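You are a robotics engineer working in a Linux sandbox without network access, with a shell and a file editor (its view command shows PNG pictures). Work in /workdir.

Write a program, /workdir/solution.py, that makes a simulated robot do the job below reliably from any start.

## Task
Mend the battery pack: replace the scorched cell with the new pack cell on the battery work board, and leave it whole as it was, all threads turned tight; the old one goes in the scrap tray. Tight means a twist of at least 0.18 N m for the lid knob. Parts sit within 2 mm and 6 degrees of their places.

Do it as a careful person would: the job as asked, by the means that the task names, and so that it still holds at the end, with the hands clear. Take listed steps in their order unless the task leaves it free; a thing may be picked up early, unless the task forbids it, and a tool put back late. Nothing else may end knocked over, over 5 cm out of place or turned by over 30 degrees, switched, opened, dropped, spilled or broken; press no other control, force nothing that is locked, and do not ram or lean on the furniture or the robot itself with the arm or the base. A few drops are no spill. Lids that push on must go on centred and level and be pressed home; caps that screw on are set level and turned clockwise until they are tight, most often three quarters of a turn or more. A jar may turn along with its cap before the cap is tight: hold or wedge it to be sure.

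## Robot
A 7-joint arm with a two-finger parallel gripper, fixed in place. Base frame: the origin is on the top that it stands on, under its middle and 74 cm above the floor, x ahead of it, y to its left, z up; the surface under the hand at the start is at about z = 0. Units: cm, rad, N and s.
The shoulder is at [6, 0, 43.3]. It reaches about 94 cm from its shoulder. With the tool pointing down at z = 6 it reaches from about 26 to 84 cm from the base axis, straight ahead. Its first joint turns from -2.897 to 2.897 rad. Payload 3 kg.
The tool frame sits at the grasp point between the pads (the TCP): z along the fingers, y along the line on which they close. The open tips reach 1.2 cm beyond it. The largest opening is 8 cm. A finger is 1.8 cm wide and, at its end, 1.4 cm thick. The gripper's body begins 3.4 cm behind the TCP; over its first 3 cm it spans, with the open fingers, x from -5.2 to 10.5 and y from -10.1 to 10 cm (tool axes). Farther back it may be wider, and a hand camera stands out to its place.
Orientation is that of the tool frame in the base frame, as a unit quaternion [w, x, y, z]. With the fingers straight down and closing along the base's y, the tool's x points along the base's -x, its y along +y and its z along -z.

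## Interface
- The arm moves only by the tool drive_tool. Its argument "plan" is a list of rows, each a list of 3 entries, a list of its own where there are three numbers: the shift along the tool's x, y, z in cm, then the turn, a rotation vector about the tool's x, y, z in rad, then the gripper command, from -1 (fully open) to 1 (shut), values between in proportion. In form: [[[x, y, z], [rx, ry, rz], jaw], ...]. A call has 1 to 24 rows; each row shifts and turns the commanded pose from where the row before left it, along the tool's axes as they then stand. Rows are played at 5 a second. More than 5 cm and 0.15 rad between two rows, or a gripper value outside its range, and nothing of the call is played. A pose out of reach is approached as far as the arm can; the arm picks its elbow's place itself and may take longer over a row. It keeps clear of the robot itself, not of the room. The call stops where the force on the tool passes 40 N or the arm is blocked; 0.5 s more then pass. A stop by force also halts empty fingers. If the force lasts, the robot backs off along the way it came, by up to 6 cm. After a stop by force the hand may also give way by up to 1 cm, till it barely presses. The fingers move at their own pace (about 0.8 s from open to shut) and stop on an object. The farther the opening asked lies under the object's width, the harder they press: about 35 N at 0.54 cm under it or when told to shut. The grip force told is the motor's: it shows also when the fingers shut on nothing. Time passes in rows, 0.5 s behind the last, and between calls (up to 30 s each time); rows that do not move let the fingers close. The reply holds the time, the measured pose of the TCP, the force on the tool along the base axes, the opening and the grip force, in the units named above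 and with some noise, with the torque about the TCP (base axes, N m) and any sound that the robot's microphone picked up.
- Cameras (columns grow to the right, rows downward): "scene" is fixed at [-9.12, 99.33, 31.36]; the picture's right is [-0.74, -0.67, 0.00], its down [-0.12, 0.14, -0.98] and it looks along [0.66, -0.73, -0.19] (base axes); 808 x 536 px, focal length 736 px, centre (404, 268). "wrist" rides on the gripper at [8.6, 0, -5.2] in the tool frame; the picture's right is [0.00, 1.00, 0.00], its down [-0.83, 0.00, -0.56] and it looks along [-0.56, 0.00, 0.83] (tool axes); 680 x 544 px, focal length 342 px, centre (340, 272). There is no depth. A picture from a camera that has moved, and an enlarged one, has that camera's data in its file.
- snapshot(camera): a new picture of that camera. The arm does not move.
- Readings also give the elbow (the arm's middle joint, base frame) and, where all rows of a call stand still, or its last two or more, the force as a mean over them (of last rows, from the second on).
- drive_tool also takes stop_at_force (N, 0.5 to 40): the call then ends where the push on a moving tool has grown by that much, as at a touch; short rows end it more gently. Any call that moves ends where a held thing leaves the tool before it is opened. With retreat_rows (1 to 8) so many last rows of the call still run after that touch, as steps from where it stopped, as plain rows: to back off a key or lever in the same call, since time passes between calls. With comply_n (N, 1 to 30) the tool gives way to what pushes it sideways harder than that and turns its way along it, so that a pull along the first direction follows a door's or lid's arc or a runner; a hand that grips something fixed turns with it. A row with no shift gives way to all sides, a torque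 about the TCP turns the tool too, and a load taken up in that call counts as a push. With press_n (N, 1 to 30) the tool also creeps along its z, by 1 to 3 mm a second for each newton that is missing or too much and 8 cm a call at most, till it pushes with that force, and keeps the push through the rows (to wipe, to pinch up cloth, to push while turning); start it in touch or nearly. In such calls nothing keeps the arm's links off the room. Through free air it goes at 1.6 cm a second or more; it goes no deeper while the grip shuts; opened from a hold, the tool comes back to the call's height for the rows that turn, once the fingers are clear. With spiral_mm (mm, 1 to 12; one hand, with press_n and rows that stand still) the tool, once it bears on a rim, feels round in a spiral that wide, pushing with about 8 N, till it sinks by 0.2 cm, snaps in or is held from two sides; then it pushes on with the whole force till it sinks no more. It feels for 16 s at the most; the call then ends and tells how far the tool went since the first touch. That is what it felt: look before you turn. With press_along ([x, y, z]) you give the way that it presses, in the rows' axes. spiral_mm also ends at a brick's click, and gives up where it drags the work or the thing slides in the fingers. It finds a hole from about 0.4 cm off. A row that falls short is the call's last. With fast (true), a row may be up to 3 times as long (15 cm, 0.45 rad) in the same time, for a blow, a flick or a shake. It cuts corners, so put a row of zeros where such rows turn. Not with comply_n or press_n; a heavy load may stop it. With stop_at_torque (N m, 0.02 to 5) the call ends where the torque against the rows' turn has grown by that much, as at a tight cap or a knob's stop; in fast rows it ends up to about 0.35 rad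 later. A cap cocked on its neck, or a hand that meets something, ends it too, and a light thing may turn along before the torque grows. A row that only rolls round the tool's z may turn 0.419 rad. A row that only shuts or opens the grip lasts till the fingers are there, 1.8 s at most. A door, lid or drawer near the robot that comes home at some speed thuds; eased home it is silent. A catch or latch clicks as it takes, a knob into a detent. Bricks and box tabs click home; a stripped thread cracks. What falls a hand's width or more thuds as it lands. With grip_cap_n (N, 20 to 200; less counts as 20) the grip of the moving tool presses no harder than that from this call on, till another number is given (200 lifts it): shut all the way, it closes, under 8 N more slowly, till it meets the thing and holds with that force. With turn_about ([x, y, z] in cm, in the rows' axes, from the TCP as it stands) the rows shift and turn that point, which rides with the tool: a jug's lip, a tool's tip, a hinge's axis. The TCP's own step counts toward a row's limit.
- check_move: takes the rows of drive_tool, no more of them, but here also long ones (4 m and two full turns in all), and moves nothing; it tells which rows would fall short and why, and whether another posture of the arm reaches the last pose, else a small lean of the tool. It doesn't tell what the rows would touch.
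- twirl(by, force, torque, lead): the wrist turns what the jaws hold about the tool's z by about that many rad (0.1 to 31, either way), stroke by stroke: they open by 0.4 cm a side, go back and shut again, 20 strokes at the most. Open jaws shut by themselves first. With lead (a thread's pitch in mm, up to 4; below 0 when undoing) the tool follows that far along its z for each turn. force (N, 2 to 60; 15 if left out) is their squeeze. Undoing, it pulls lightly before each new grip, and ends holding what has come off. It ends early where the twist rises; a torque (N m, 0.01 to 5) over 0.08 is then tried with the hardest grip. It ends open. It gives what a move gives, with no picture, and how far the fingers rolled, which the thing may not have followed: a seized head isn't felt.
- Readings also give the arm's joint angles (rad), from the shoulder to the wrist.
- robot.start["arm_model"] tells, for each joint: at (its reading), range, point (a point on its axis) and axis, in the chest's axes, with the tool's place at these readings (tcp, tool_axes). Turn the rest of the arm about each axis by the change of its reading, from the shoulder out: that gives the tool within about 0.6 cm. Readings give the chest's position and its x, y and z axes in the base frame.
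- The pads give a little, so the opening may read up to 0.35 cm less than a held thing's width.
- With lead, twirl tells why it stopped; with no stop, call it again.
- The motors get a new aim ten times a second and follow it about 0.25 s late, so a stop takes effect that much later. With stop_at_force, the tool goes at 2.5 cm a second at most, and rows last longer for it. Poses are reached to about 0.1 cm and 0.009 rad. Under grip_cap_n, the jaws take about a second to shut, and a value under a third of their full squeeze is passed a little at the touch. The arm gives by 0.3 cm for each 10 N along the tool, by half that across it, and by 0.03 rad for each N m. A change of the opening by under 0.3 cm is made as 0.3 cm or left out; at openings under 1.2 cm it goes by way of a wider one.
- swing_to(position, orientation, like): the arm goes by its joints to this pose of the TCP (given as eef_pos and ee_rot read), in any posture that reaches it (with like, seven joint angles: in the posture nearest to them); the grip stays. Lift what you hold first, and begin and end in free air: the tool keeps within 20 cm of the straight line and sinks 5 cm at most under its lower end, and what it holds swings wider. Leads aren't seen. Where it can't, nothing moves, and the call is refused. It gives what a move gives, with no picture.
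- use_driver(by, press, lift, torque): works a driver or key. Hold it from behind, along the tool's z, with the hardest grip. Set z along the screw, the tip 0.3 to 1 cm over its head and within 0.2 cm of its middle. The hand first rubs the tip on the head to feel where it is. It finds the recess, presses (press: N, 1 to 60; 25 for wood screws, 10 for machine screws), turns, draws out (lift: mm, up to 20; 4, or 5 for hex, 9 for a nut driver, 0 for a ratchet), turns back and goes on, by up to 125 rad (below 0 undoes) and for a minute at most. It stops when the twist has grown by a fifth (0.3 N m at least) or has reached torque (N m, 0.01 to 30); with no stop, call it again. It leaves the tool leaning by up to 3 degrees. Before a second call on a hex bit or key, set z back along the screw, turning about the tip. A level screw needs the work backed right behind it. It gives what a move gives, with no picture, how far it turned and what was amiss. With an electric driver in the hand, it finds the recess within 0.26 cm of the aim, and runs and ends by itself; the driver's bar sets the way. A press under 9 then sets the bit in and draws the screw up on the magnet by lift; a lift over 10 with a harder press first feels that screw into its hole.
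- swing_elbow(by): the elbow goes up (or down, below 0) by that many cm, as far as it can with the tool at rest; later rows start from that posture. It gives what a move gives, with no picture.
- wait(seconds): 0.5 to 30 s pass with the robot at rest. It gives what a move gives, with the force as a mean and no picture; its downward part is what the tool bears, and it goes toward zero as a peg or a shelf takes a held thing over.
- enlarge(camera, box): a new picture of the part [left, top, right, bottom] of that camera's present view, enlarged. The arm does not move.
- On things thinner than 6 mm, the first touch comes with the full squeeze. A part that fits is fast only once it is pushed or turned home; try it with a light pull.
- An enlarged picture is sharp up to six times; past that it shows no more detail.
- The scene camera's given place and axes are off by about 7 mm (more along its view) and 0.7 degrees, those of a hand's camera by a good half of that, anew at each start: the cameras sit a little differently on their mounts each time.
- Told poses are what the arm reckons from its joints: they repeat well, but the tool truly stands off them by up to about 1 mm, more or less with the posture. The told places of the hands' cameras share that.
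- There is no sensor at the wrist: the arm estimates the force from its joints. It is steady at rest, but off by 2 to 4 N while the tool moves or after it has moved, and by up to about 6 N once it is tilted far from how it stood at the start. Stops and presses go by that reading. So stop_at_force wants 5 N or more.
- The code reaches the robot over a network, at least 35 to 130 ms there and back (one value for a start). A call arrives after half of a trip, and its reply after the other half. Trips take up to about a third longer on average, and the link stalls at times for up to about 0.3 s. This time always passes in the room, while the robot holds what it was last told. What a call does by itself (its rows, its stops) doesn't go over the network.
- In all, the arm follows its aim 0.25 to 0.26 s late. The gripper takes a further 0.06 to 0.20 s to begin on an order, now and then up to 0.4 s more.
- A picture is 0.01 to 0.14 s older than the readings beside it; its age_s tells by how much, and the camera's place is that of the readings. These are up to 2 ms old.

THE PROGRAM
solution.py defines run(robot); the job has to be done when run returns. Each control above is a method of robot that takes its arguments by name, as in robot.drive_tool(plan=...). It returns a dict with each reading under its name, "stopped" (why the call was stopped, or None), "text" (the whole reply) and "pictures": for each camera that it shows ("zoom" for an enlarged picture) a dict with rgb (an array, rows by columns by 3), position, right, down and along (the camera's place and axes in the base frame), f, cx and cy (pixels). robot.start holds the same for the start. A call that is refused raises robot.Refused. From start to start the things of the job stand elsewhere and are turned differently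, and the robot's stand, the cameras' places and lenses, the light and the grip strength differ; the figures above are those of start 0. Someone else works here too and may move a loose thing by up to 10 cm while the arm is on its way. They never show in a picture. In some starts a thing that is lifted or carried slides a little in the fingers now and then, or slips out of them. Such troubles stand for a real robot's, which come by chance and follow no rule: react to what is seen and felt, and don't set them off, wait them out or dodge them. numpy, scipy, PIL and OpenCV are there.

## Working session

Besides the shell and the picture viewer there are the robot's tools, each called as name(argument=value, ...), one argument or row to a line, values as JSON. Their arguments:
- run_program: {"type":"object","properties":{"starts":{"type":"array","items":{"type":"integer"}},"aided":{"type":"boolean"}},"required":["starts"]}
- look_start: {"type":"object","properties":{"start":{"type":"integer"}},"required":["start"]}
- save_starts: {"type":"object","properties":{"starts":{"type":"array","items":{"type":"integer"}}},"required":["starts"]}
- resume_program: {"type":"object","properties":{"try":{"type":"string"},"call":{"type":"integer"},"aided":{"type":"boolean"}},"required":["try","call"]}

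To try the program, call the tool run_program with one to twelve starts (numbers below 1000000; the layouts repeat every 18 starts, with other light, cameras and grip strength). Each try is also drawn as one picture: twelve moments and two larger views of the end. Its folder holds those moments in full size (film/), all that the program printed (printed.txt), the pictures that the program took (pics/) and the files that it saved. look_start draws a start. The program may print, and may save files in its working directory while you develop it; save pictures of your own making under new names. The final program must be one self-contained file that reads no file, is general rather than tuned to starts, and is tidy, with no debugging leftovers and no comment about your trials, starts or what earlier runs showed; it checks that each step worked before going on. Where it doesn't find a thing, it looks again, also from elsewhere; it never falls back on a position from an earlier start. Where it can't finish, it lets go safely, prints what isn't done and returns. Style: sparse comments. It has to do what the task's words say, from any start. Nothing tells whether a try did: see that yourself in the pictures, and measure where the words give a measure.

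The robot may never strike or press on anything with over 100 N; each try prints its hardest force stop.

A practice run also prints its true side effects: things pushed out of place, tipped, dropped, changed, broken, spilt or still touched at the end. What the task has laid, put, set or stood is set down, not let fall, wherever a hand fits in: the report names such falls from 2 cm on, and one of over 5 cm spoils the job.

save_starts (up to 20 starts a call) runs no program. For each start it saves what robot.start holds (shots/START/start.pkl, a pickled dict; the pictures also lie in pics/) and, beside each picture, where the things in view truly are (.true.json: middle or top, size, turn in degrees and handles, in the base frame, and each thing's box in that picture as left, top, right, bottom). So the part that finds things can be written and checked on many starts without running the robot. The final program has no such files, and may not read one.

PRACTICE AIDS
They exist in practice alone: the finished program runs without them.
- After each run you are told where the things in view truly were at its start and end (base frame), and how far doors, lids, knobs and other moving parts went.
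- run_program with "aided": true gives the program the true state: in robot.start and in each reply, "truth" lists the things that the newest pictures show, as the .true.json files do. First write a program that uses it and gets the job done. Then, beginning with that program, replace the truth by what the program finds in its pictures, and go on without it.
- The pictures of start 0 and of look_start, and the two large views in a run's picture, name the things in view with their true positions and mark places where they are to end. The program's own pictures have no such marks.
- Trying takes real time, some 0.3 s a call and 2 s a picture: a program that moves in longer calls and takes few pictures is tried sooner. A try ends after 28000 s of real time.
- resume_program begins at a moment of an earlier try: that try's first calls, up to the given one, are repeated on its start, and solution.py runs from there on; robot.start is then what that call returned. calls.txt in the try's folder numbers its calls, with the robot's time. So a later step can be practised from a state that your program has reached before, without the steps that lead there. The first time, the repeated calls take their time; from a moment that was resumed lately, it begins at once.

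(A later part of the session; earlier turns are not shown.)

View /workdir/v/a.png

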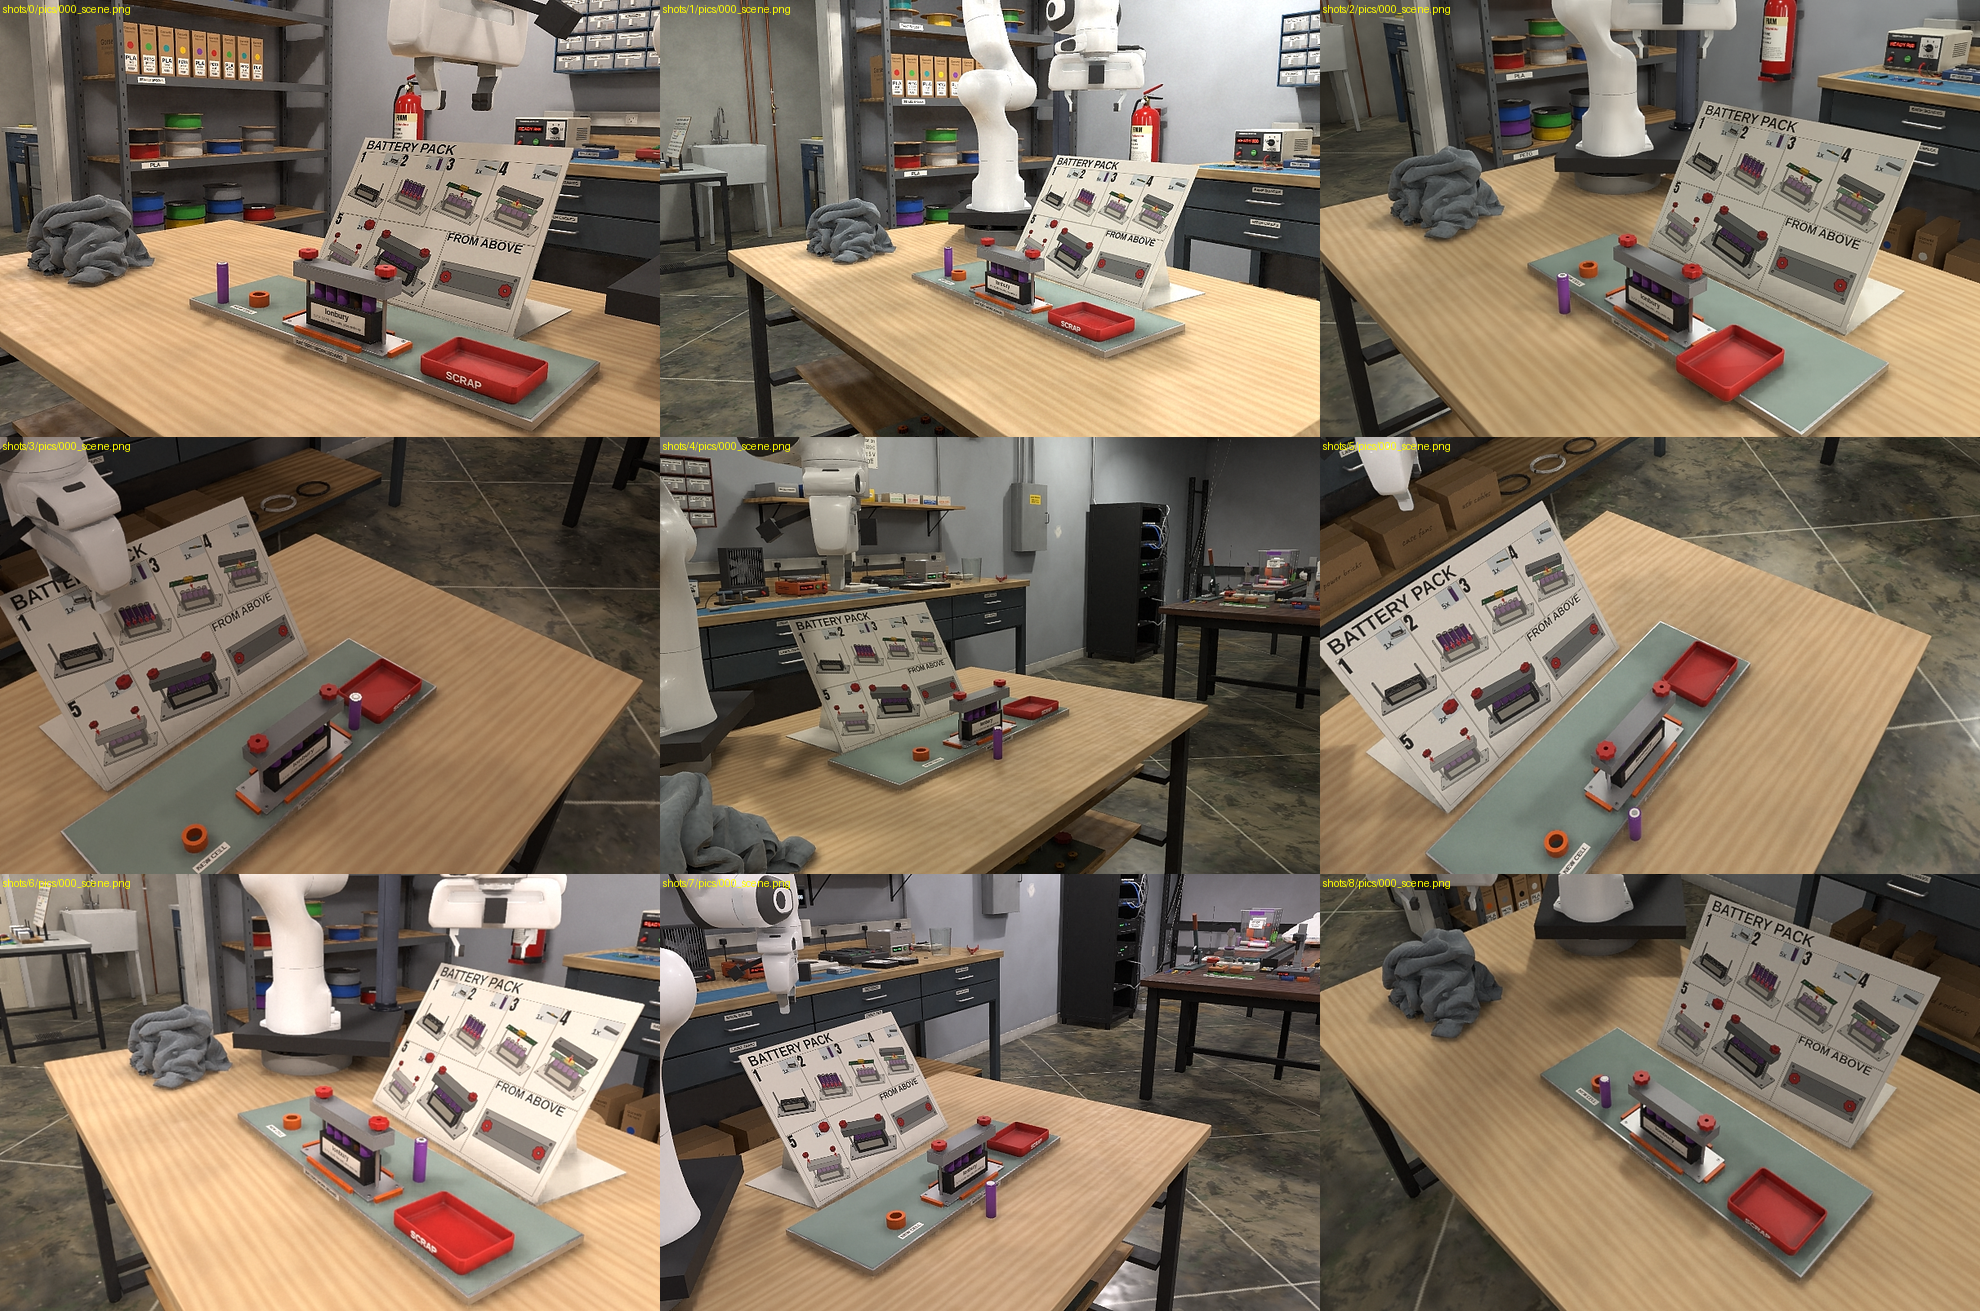

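View /workdir/v/b.png

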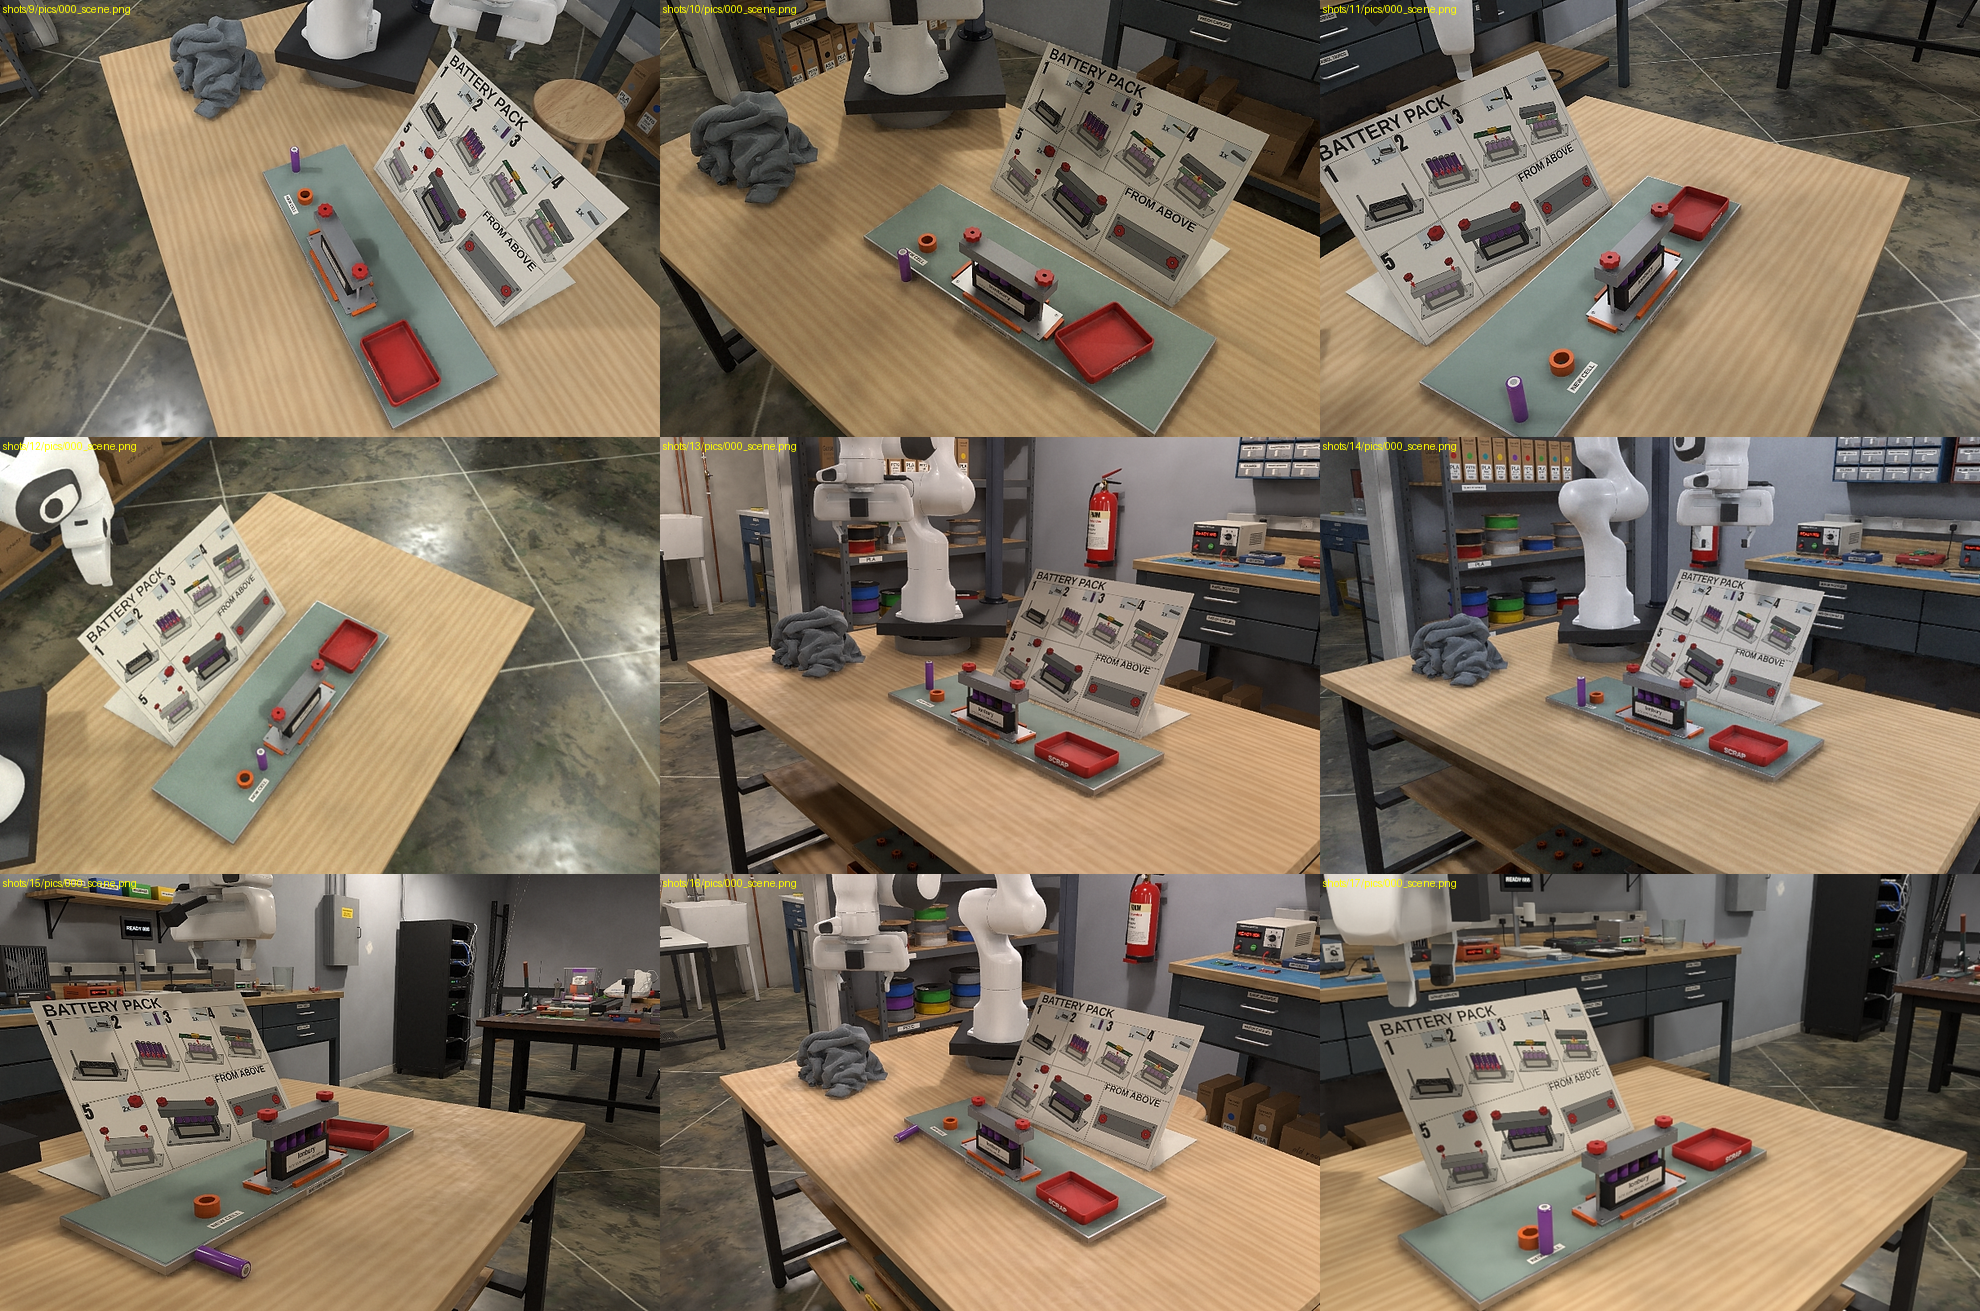

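```bash
cd /workdir; python3 -c "
import json,pickle
import numpy as np
for s in range(18):
    d=pickle.load(open(f'shots/{s}/start.pkl','rb'))
    print('==',s,d['eef_pos'],d['ee_rot'],d['joint angles'],d['pictures']['scene']['position'],d['pictures']['scene']['f'],d['pictures']['wrist']['f'])
    T={}
    for c in ['scene','wrist']:
        for t in json.load(open(f'shots/{s}/pics/000_{c}.true.json'))['things']:
            T[(t['name'],tuple(t.get('centre',t.get('top',[]))))]=t
    lid=[t for t in T.values() if t['name']=='pack lid'][0]
    a=np.radians(lid['yaw']);R=np.array([[np.cos(a),np.sin(a)],[-np.sin(a),np.cos(a)]])
    print('   LID',lid['centre'],lid['yaw'],'r',np.hypot(*lid['centre'][:2]).round(1))
    for k in sorted(T):
        t=T[k]
        if not k[1]: print('   ',t); continue
        l=R@(np.array(k[1][:2])-lid['centre'][:2])
        if k[0] in('pack lid','lid knob','cell case','scrap tray'): continue
        if k[0]=='pack cell' and abs(l[1])<.3 and abs(l[0])<5: continue
        print('   ',k,'loc',l.round(1),t.get('size'),(t.get('yaw',0)-lid['yaw']+180)%360-180,t.get('tilt'),t.get('foot_top_z'))
"
python3 -c "
from PIL import Image
im=Image.open('/workdir/shots/10/pics/000_scene.png').crop((390,40,760,380)); im.resize((im.width*4,im.height*4),Image.LANCZOS).save('/workdir/v/e.png')"
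```

```text
== 0 [22.89, 45.44, 32.99] [0.0, -0.001, 1.0, 0.0] [1.197, -0.045, 0.017, 2.409, 0.002, 0.778, 1.213] [-9.12 99.33 31.36] 736.3 342.2
   LID [43.0, 38.8, 9.6] 180.0 r 57.9
    ('battery work board', (43.0, 33.8, 1.6)) loc [-0.  5.] [58.0, 20.0, 3.2] 0.0 0 [0.0, 3.2]
    ('pack cell', (66.1, 41.4, 4.7)) loc [-23.1  -2.6] [1.8, 1.8, 6.5] -42.0 0 [1.4, 7.9]
    ('scorched cell', (40.9, 38.8, 5.4)) loc [2.1 0. ] [1.8, 1.8, 6.5] 0.0 0 [2.2, 8.7]
    ('scrap', (22.5, 38.0, 1.8)) loc [20.5  0.8] [11.4, 8.4] 0.0 None None
== 1 [41.23, 25.56, 38.24] [0.0, -0.001, 1.0, 0.0] [0.885, -0.284, -0.253, 2.505, -0.089, 0.916, 0.696] [174.59  22.07  35.88] 736.3 342.2
   LID [64.2, 9.4, 9.6] 45.0 r 64.9
    ('battery pack leaflet', (42.5, 27.1, 13.3)) loc [-2.8 27.9] [42.0, 19.3, 26.5] -3.0 0 [0.0, 26.5]
    ('battery work board', (60.7, 12.9, 1.6)) loc [-0.   4.9] [58.0, 20.0, 3.2] 0.0 0 [0.0, 3.2]
    ('pack cell', (48.7, -5.8, 4.7)) loc [-21.7   0.2] [1.8, 1.8, 6.5] 120.0 0 [1.4, 7.9]
    ('scorched cell', (65.7, 10.9, 5.4)) loc [2.1 0. ] [1.8, 1.8, 6.5] 0.0 0 [2.2, 8.7]
    ('scrap', (78.1, 24.4, 1.8)) loc [20.4  0.8] [11.4, 8.4] 0.0 None None
== 2 [43.44, 14.31, 37.43] [0.0, 0.001, 1.0, 0.001] [0.333, -0.374, 0.031, 2.62, 0.017, 0.894, 0.353] [144.52  15.23  47.92] 731.5 342.2
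   LID [67.7, 12.9, 9.6] 45.0 r 68.9
    ('battery pack leaflet', (48.3, 31.6, 13.3)) loc [-0.5 26.9] [42.0, 19.3, 26.5] 1.0 0 [0.0, 26.5]
    ('battery work board', (64.2, 16.4, 1.6)) loc [-0.   4.9] [58.0, 20.0, 3.2] 0.0 0 [0.0, 3.2]
    ('pack cell', (64.8, -1.8, 3.3)) loc [-12.4  -8.3] [1.8, 1.8, 6.5] -148.0 0 [0.0, 6.5]
    ('scorched cell', (69.3, 14.4, 5.4)) loc [ 2.2 -0.1] [1.8, 1.8, 6.5] 0.0 0 [2.2, 8.7]
    ('scrap', (79.9, 22.8, 1.8)) loc [15.6 -1.6] [11.4, 8.4] -89.0 None None
== 3 [46.53, -3.58, 30.73] [-0.001, 0.001, 1.0, 0.0] [0.017, -0.218, -0.108, 2.674, -0.038, 0.688, -0.058] [ 22.38 -64.62  68.5 ] 736.3 342.2
   LID [62.0, -23.8, 9.6] 0.0 r 66.4
    ('battery pack leaflet', (61.8, 3.1, 13.3)) loc [-0.2 26.9] [42.0, 19.3, 26.5] 1.0 0 [0.0, 26.5]
    ('battery work board', (62.0, -18.8, 1.6)) loc [0. 5.] [58.0, 20.0, 3.2] 0.0 0 [0.0, 3.2]
    ('pack cell', (73.9, -24.7, 4.7)) loc [11.9 -0.9] [1.8, 1.8, 6.5] 129.0 0 [1.4, 7.9]
    ('scorched cell', (64.1, -23.8, 5.4)) loc [2.1 0. ] [1.8, 1.8, 6.5] 0.0 0 [2.2, 8.7]
    ('scrap', (82.5, -23.0, 1.8)) loc [20.5  0.8] [11.4, 8.4] 0.0 None None
== 4 [40.7, -26.42, 37.99] [0.0, -0.001, 1.0, 0.0] [0.124, -0.37, -0.757, 2.498, -0.312, 0.942, -0.41] [  51.12 -113.99   43.71] 736.3 342.2
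   LID [64.2, 9.4, 9.6] 45.0 r 64.9
    ('grey work t-shirt', (20.9, -39.6, 4.4)) loc [-65.3  -4. ] None -45.0 None None
    ('pack cell', (66.3, -1.4, 3.3)) loc [-6.2 -9.1] [1.8, 1.8, 6.5] -52.0 0 [0.0, 6.5]
    ('scorched cell', (65.7, 10.9, 5.4)) loc [2.1 0. ] [1.8, 1.8, 6.5] 0.0 0 [2.2, 8.7]
    ('scrap', (78.1, 24.4, 1.8)) loc [20.4  0.8] [11.4, 8.4] 0.0 None None
== 5 [36.34, 39.89, 34.63] [0.0, 0.0, 1.0, 0.0] [0.897, -0.026, 0.023, 2.337, 0.0, 0.831, 0.92] [ 56.45 -39.82  75.51] 697.8 342.2
   LID [64.2, 9.4, 9.6] 45.0 r 64.9
    ('battery pack leaflet', (43.7, 27.1, 13.3)) loc [-2. 27.] [42.0, 19.3, 26.5] 0.0 0 [0.0, 26.5]
    ('pack cell', (62.1, -2.5, 3.3)) loc [-9.9 -6.9] [1.8, 1.8, 6.5] 7.0 0 [0.0, 6.5]
    ('scorched cell', (65.7, 10.9, 5.4)) loc [2.1 0. ] [1.8, 1.8, 6.5] 0.0 0 [2.2, 8.7]
    ('scrap', (78.1, 24.4, 1.8)) loc [20.4  0.8] [11.4, 8.4] 0.0 None None
== 6 [29.35, 38.65, 31.0] [0.0, -0.001, 1.0, 0.0] [0.965, -0.096, 0.063, 2.531, 0.009, 0.707, 1.019] [127.27  32.59  43.54] 684.4 342.2
   LID [53.6, 19.9, 9.6] 45.0 r 57.2
    ('battery pack leaflet', (34.1, 40.1, 13.3)) loc [ 0.5 28.1] [42.0, 19.3, 26.5] -5.0 0 [0.0, 26.5]
    ('battery work board', (50.1, 23.5, 1.6)) loc [0.1 5. ] [58.0, 20.0, 3.2] 0.0 0 [0.0, 3.2]
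    ('pack cell', (54.5, 30.3, 4.7)) loc [8.  6.7] [1.8, 1.8, 6.5] -154.0 0 [1.4, 7.9]
    ('scorched cell', (55.1, 21.5, 5.4)) loc [2.2 0.1] [1.8, 1.8, 6.5] 0.0 0 [2.2, 8.7]
    ('scrap', (67.5, 35.0, 1.8)) loc [20.5  0.8] [11.4, 8.4] 0.0 None None
== 7 [21.5, 50.16, 31.3] [0.0, 0.0, 1.0, 0.0] [1.243, 0.094, 0.028, 2.283, -0.003, 0.764, 1.272] [ 40.63 -80.28  55.62] 736.3 342.2
   LID [53.6, 20.0, 9.6] 45.0 r 57.2
    ('battery pack leaflet', (33.2, 39.7, 13.3)) loc [-0.5 28.4] [42.0, 19.3, 26.5] 5.0 0 [0.0, 26.5]
    ('pack cell', (56.8, 9.4, 3.3)) loc [-5.2 -9.8] [1.8, 1.8, 6.5] -170.0 0 [0.0, 6.5]
    ('scorched cell', (55.1, 21.5, 5.4)) loc [2.1 0. ] [1.8, 1.8, 6.5] 0.0 0 [2.2, 8.7]
    ('scrap', (67.5, 35.0, 1.8)) loc [20.4  0.8] [11.4, 8.4] 0.0 None None
== 8 [42.93, -21.6, 29.7] [0.0, 0.0, 1.0, 0.0] [-0.511, -0.134, -0.019, 2.616, -0.003, 0.66, -0.525] [131.3   12.01  73.84] 688.3 342.2
   LID [71.3, 16.4, 9.6] 45.0 r 73.2
    ('grey work t-shirt', (28.0, -32.6, 4.4)) loc [-65.3  -4. ] None -45.0 None None
    ('pack cell', (62.6, 5.3, 4.7)) loc [-14.   -1.7] [1.8, 1.8, 6.5] -175.0 0 [1.4, 7.9]
    ('scorched cell', (72.8, 17.9, 5.4)) loc [2.1 0. ] [1.8, 1.8, 6.5] 0.0 0 [2.2, 8.7]
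    ('scrap', (85.2, 31.5, 1.8)) loc [20.5  0.8] [11.4, 8.4] 0.0 None None
== 9 [24.33, 33.42, 29.2] [0.0, 0.001, 1.0, 0.001] [1.035, -0.258, 0.035, 2.766, 0.017, 0.632, 1.058] [105.18  34.49  84.54] 603.6 342.2
   LID [60.7, 20.0, 9.6] 45.0 r 63.9
    ('battery pack leaflet', (40.8, 40.2, 13.3)) loc [ 0.2 28.4] [42.0, 19.3, 26.5] 3.0 0 [0.0, 26.5]
    ('battery work board', (57.1, 23.5, 1.6)) loc [-0.1  5. ] [58.0, 20.0, 3.2] 0.0 0 [0.0, 3.2]
    ('pack cell', (40.7, 2.7, 4.7)) loc [-26.4   1.9] [1.8, 1.8, 6.5] 135.0 0 [1.4, 7.9]
    ('scorched cell', (62.2, 21.5, 5.4)) loc [2.1 0. ] [1.8, 1.8, 6.5] 0.0 0 [2.2, 8.7]
    ('scrap', (74.6, 35.0, 1.8)) loc [20.4  0.8] [11.4, 8.4] 0.0 None None
== 10 [47.24, 4.24, 37.63] [-0.001, -0.001, 1.0, 0.0] [0.065, -0.33, 0.037, 2.576, 0.016, 0.899, 0.087] [121.61   9.12  71.68] 681.2 342.2
   LID [64.2, 16.4, 9.6] 45.0 r 66.3
    ('battery pack leaflet', (44.8, 37.1, 13.3)) loc [ 0.9 28.4] [42.0, 19.3, 26.5] -6.0 0 [0.0, 26.5]
    ('battery work board', (60.7, 19.9, 1.6)) loc [-0.   4.9] [58.0, 20.0, 3.2] 0.0 0 [0.0, 3.2]
    ('pack cell', (57.0, 0.3, 3.3)) loc [-16.5  -6.3] [1.8, 1.8, 6.5] -26.0 0 [0.0, 6.5]
    ('scorched cell', (65.7, 17.9, 5.4)) loc [2.1 0. ] [1.8, 1.8, 6.5] 0.0 0 [2.2, 8.7]
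    ('scrap', (74.1, 29.8, 1.8)) loc [16.5  2.5] [11.4, 8.4] 71.0 None None
== 11 [44.68, 31.61, 33.9] [0.0, -0.001, 1.0, 0.0] [0.675, -0.019, 0.009, 2.349, 0.0, 0.812, 0.684] [ 49.02 -47.5   61.07] 706.5 342.2
   LID [64.2, 16.4, 9.6] 45.0 r 66.3
    ('battery pack leaflet', (43.4, 34.3, 13.3)) loc [-2.1 27.4] [42.0, 19.3, 26.5] -5.0 0 [0.0, 26.5]
    ('battery work board', (60.7, 20.0, 1.6)) loc [0.1 5. ] [58.0, 20.0, 3.2] 0.0 0 [0.0, 3.2]
    ('pack cell', (45.3, -2.1, 4.7)) loc [-26.4   0.3] [1.8, 1.8, 6.5] -146.0 0 [1.4, 7.9]
    ('scorched cell', (65.7, 17.9, 5.4)) loc [2.1 0. ] [1.8, 1.8, 6.5] 0.0 0 [2.2, 8.7]
    ('scrap', (78.1, 31.5, 1.8)) loc [20.5  0.8] [11.4, 8.4] 0.0 None None
== 12 [32.88, 32.19, 30.7] [0.0, -0.001, 1.0, 0.0] [0.85, -0.182, 0.024, 2.635, 0.007, 0.688, 0.869] [ 55.85 -53.23 107.71] 736.3 342.2
   LID [64.2, 9.4, 9.6] 45.0 r 64.9
    ('battery pack leaflet', (45.0, 29.8, 13.3)) loc [ 0.8 28. ] [42.0, 19.3, 26.5] 2.0 0 [0.0, 26.5]
    ('pack cell', (54.9, -0.6, 4.7)) loc [-13.6  -0.5] [1.8, 1.8, 6.5] 56.0 0 [1.4, 7.9]
    ('scrap', (78.1, 24.4, 1.8)) loc [20.4  0.8] [11.4, 8.4] 0.0 None None
== 13 [43.24, -7.38, 35.44] [0.0, -0.001, 1.0, 0.0] [-0.194, -0.408, -0.002, 2.709, -0.002, 0.841, -0.195] [170.59  24.71  48.39] 736.3 342.2
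   LID [60.7, 20.0, 9.6] 45.0 r 63.9
    ('pack cell', (40.9, 5.0, 4.7)) loc [-24.6   3.4] [1.8, 1.8, 6.5] -66.0 0 [1.4, 7.9]
    ('scorched cell', (62.2, 21.5, 5.4)) loc [2.1 0. ] [1.8, 1.8, 6.5] 0.0 0 [2.2, 8.7]
    ('scrap', (74.6, 35.0, 1.8)) loc [20.4  0.8] [11.4, 8.4] 0.0 None None
== 14 [41.84, 24.58, 36.27] [0.0, -0.002, 1.0, 0.0] [0.571, -0.248, 0.03, 2.536, 0.01, 0.853, 0.59] [169.55  -2.84  50.05] 736.3 342.2
   LID [57.1, 9.4, 9.6] 45.0 r 57.9
    ('battery pack leaflet', (35.2, 27.8, 13.3)) loc [-2.5 28.5] [42.0, 19.3, 26.5] -7.0 0 [0.0, 26.5]
    ('battery work board', (53.6, 12.9, 1.6)) loc [-0.   4.9] [58.0, 20.0, 3.2] 0.0 0 [0.0, 3.2]
    ('pack cell', (46.3, -6.3, 4.7)) loc [-18.7  -3.5] [1.8, 1.8, 6.5] -170.0 0 [1.4, 7.9]
    ('scorched cell', (58.6, 10.9, 5.4)) loc [2.1 0. ] [1.8, 1.8, 6.5] 0.0 0 [2.2, 8.7]
    ('scrap', (71.1, 24.4, 1.8)) loc [20.5  0.7] [11.4, 8.4] 0.0 None None
== 15 [45.19, -16.29, 32.01] [0.001, 0.001, 1.0, 0.0] [0.257, -0.248, -0.667, 2.608, -0.225, 0.742, -0.227] [-19.75 -80.76  31.28] 664.5 342.2
   LID [42.0, -33.8, 9.6] 0.0 r 53.9
    ('battery pack leaflet', (42.0, -8.0, 13.3)) loc [ 0.  25.8] [42.0, 19.3, 26.5] 0.0 0 [0.0, 26.5]
    ('battery work board', (42.0, -28.8, 1.6)) loc [0. 5.] [58.0, 20.0, 3.2] 0.0 0 [0.0, 3.2]
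    ('pack cell', (17.5, -42.5, 0.9)) loc [-24.5  -8.7] [1.8, 1.8, 6.5] 3.0 90 [-0.2, 2.0]
    ('scorched cell', (44.1, -33.8, 5.4)) loc [2.1 0. ] [1.8, 1.8, 6.5] 0.0 0 [2.2, 8.7]
    ('scrap', (58.4, -32.4, 1.8)) loc [16.4  1.4] [11.4, 8.4] 100.0 None None
== 16 [40.99, -25.94, 31.22] [0.0, 0.0, 1.0, 0.0] [-0.602, -0.147, -0.037, 2.581, -0.009, 0.707, -0.632] [165.91  17.66  59.15] 736.3 342.2
   LID [60.7, 5.8, 9.6] 45.0 r 61.0
    ('grey work t-shirt', (17.4, -43.2, 4.4)) loc [-65.3  -4. ] None -45.0 None None
    ('pack cell', (50.9, -15.8, 0.9)) loc [-22.2  -8.3] [1.8, 1.8, 6.5] -162.0 90 [-0.3, 2.2]
    ('scorched cell', (62.2, 7.3, 5.4)) loc [2.1 0. ] [1.8, 1.8, 6.5] 0.0 0 [2.2, 8.7]
    ('scrap', (74.6, 20.9, 1.8)) loc [20.5  0.8] [11.4, 8.4] 0.0 None None
== 17 [47.59, -21.83, 38.17] [0.001, -0.002, 1.0, -0.001] [0.401, -0.265, -0.864, 2.395, -0.251, 0.935, -0.298] [ 63.87 -71.27  45.52] 736.3 342.2
   LID [64.2, 9.4, 9.6] 45.0 r 64.9
    ('pack cell', (53.4, -4.9, 4.7)) loc [-17.7  -2.5] [1.8, 1.8, 6.5] -15.0 0 [1.4, 7.9]
    ('scorched cell', (65.7, 10.9, 5.4)) loc [2.1 0. ] [1.8, 1.8, 6.5] 0.0 0 [2.2, 8.7]
    ('scrap', (78.1, 24.4, 1.8)) loc [20.4  0.8] [11.4, 8.4] 0.0 None None
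```

View /workdir/v/e.png

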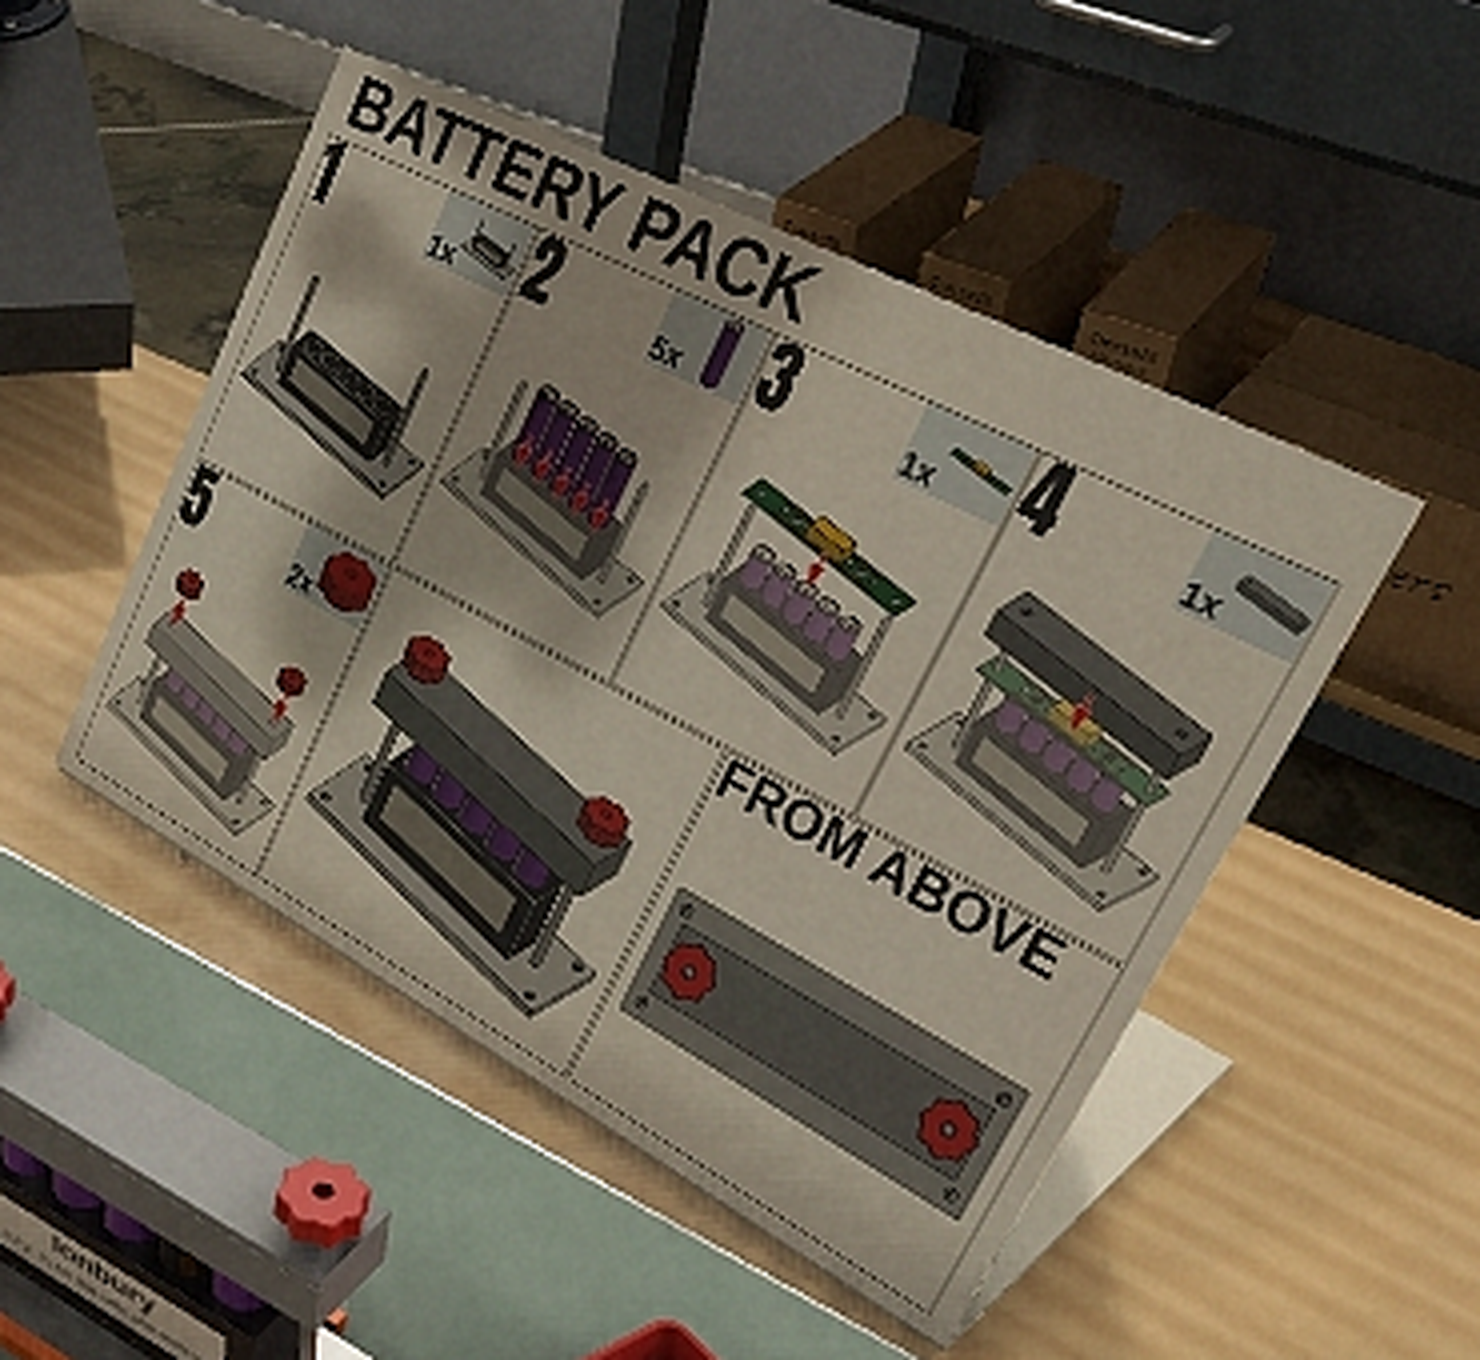

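View /workdir/v/c.png

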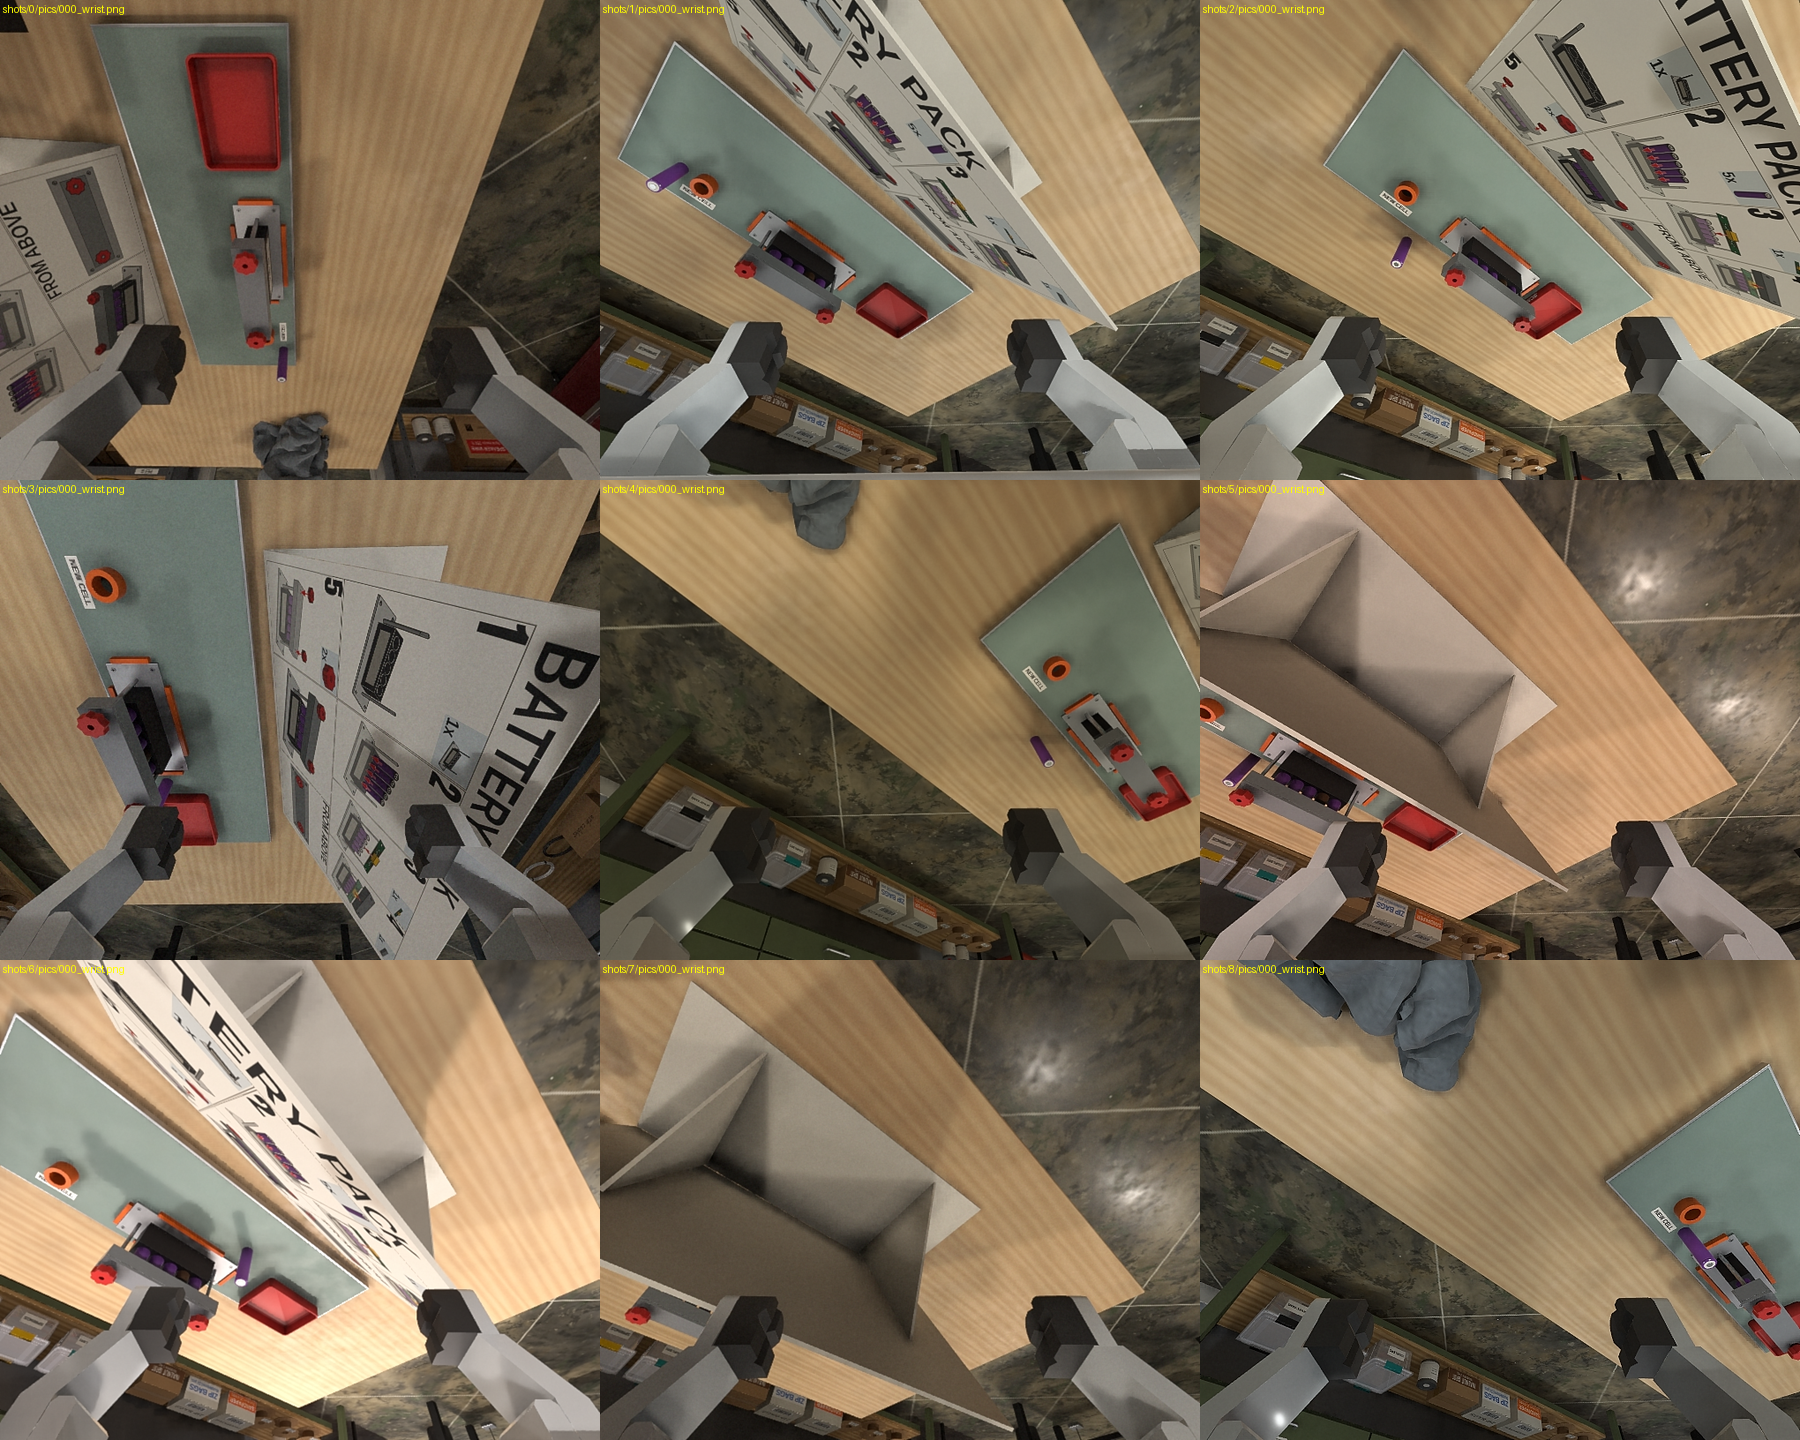

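```bash
cd /workdir; cat > xlib.py <<'E'
import numpy as np, pickle
from scipy.spatial.transform import Rotation as Rot
DOWN=np.diag([-1.,1,-1])
def Rz(a): return Rot.from_rotvec([0,0,a]).as_matrix()
def Ry(a): return Rot.from_rotvec([0,a,0]).as_matrix()
def Rx(a): return Rot.from_rotvec([a,0,0]).as_matrix()
def tool(yaw,lean=0): return Rz(yaw)@Ry(-lean)@DOWN
def jaw(w): return float(np.clip(1-w/4,-1,1))
class A:
    def __init__(s,robot):
        s.r=robot; s.last=robot.start; s.j=-1.; s.log=[]
        if s.last['grip_force']>5: s.j=1.
        elif s.last['grip_width']<7.9: s.j=jaw(s.last['grip_width'])
    @property
    def p(s): return np.array(s.last['eef_pos'],float)
    @property
    def R(s):
        w,x,y,z=s.last['ee_rot']; return Rot.from_quat([x,y,z,w]).as_matrix()
    def call(s,name,show=True,**k):
        r=getattr(s.r,name)(**k)
        if 'eef_pos' in r: s.last=r
        if show:
            t=[l for l in r['text'].split('\n') if not l.startswith(('chest','elbow','truth'))]
            print('>>',name,{a:b for a,b in k.items() if a!='plan'},' | '.join(t)[:900], list(r.get('pictures',{})))
        return r
    def go(s,p,R=None,j=None,step=4.,show=True,**k):
        R=s.R if R is None else R
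        if j is not None: s.j=j
        p0,R0=s.p,s.R; p=np.array(p,float)
        rv=Rot.from_matrix(R0.T@R).as_rotvec()
        n=int(max(1,np.ceil(np.linalg.norm(p-p0)/step),np.ceil(np.linalg.norm(rv)/.14)))
        rows=[]
        for i in range(n):
            Ri=R0@Rot.from_rotvec(rv*i/n).as_matrix()
            rows.append([(Ri.T@(p-p0)/n).tolist(),(rv/n).tolist(),s.j])
        for i in range(0,n,24):
            r=s.call('drive_tool',show=show,plan=rows[i:i+24],**k)
            if r['stopped']: break
        if show: print('   want',p.round(2),'err',(s.p-p).round(2),Rot.from_matrix(s.R@R.T).as_rotvec().round(4))
        return r
    def grip(s,j,n=1,**k):
        s.j=j; return s.call('drive_tool',plan=[[[0,0,0],[0,0,0],j]]*n,**k)
    def snap(s,cam='wrist',box=None,tag=''):
        r=s.call('snapshot',show=False,camera=cam) if box is None else s.call('enlarge',show=False,camera=cam,box=box)
        pic=list(r['pictures'].values())[0]
        s.log.append(dict(tag=tag,pic=pic,p=s.p,R=s.R,truth=r.get('truth'),w=s.last['grip_width']))
        return r
    def save(s): pickle.dump(s.log,open('log.pkl','wb'))
def things(r,name):
    t=r['truth']
    if isinstance(t,dict): t=t['things']
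    return [x for x in t if x['name']==name]
E
cat > x1.py <<'E'
def run(robot):
    a=A(robot)
    print(type(robot.start['truth']), str(robot.start['truth'])[:300], dir(robot))
    lid=things(robot.start,'pack lid')[0]
    c=np.array(lid['centre']); c[2]=0; yaw=np.radians(lid['yaw'])
    L=lambda x,y,z: c+Rz(yaw)@[x,y,z]
    a.go([*a.p[:2],36])
    a.go(L(0,0,36),tool(yaw))
    a.go(L(0,0,24),tool(yaw)); r=a.snap(); print(r.keys(), r['text'])
    r=a.snap(box=[240,150,440,350]); print(r.keys(), r['text'], {k:(v if k!='rgb' else v.shape) for k,v in r['pictures']['zoom'].items()})
    a.go(L(0,0,16),tool(yaw-np.pi/2)); a.snap()
    a.go(L(-6.8,0,16),tool(yaw)); a.snap()
    a.go(L(-6.8,0,12.2),tool(yaw),j=jaw(4.2),step=2); a.snap()
    a.call('twirl',by=-6.28,force=30,torque=1.0,lead=-1.0)
    r=a.snap(); print(things(r,'lid knob'))
    a.call('twirl',by=-31,force=15,lead=-1.0)
    r=a.snap(); print(things(r,'lid knob'))
    a.save()
E
cat xlib.py x1.py > solution.py
```

```text
(no output)
```

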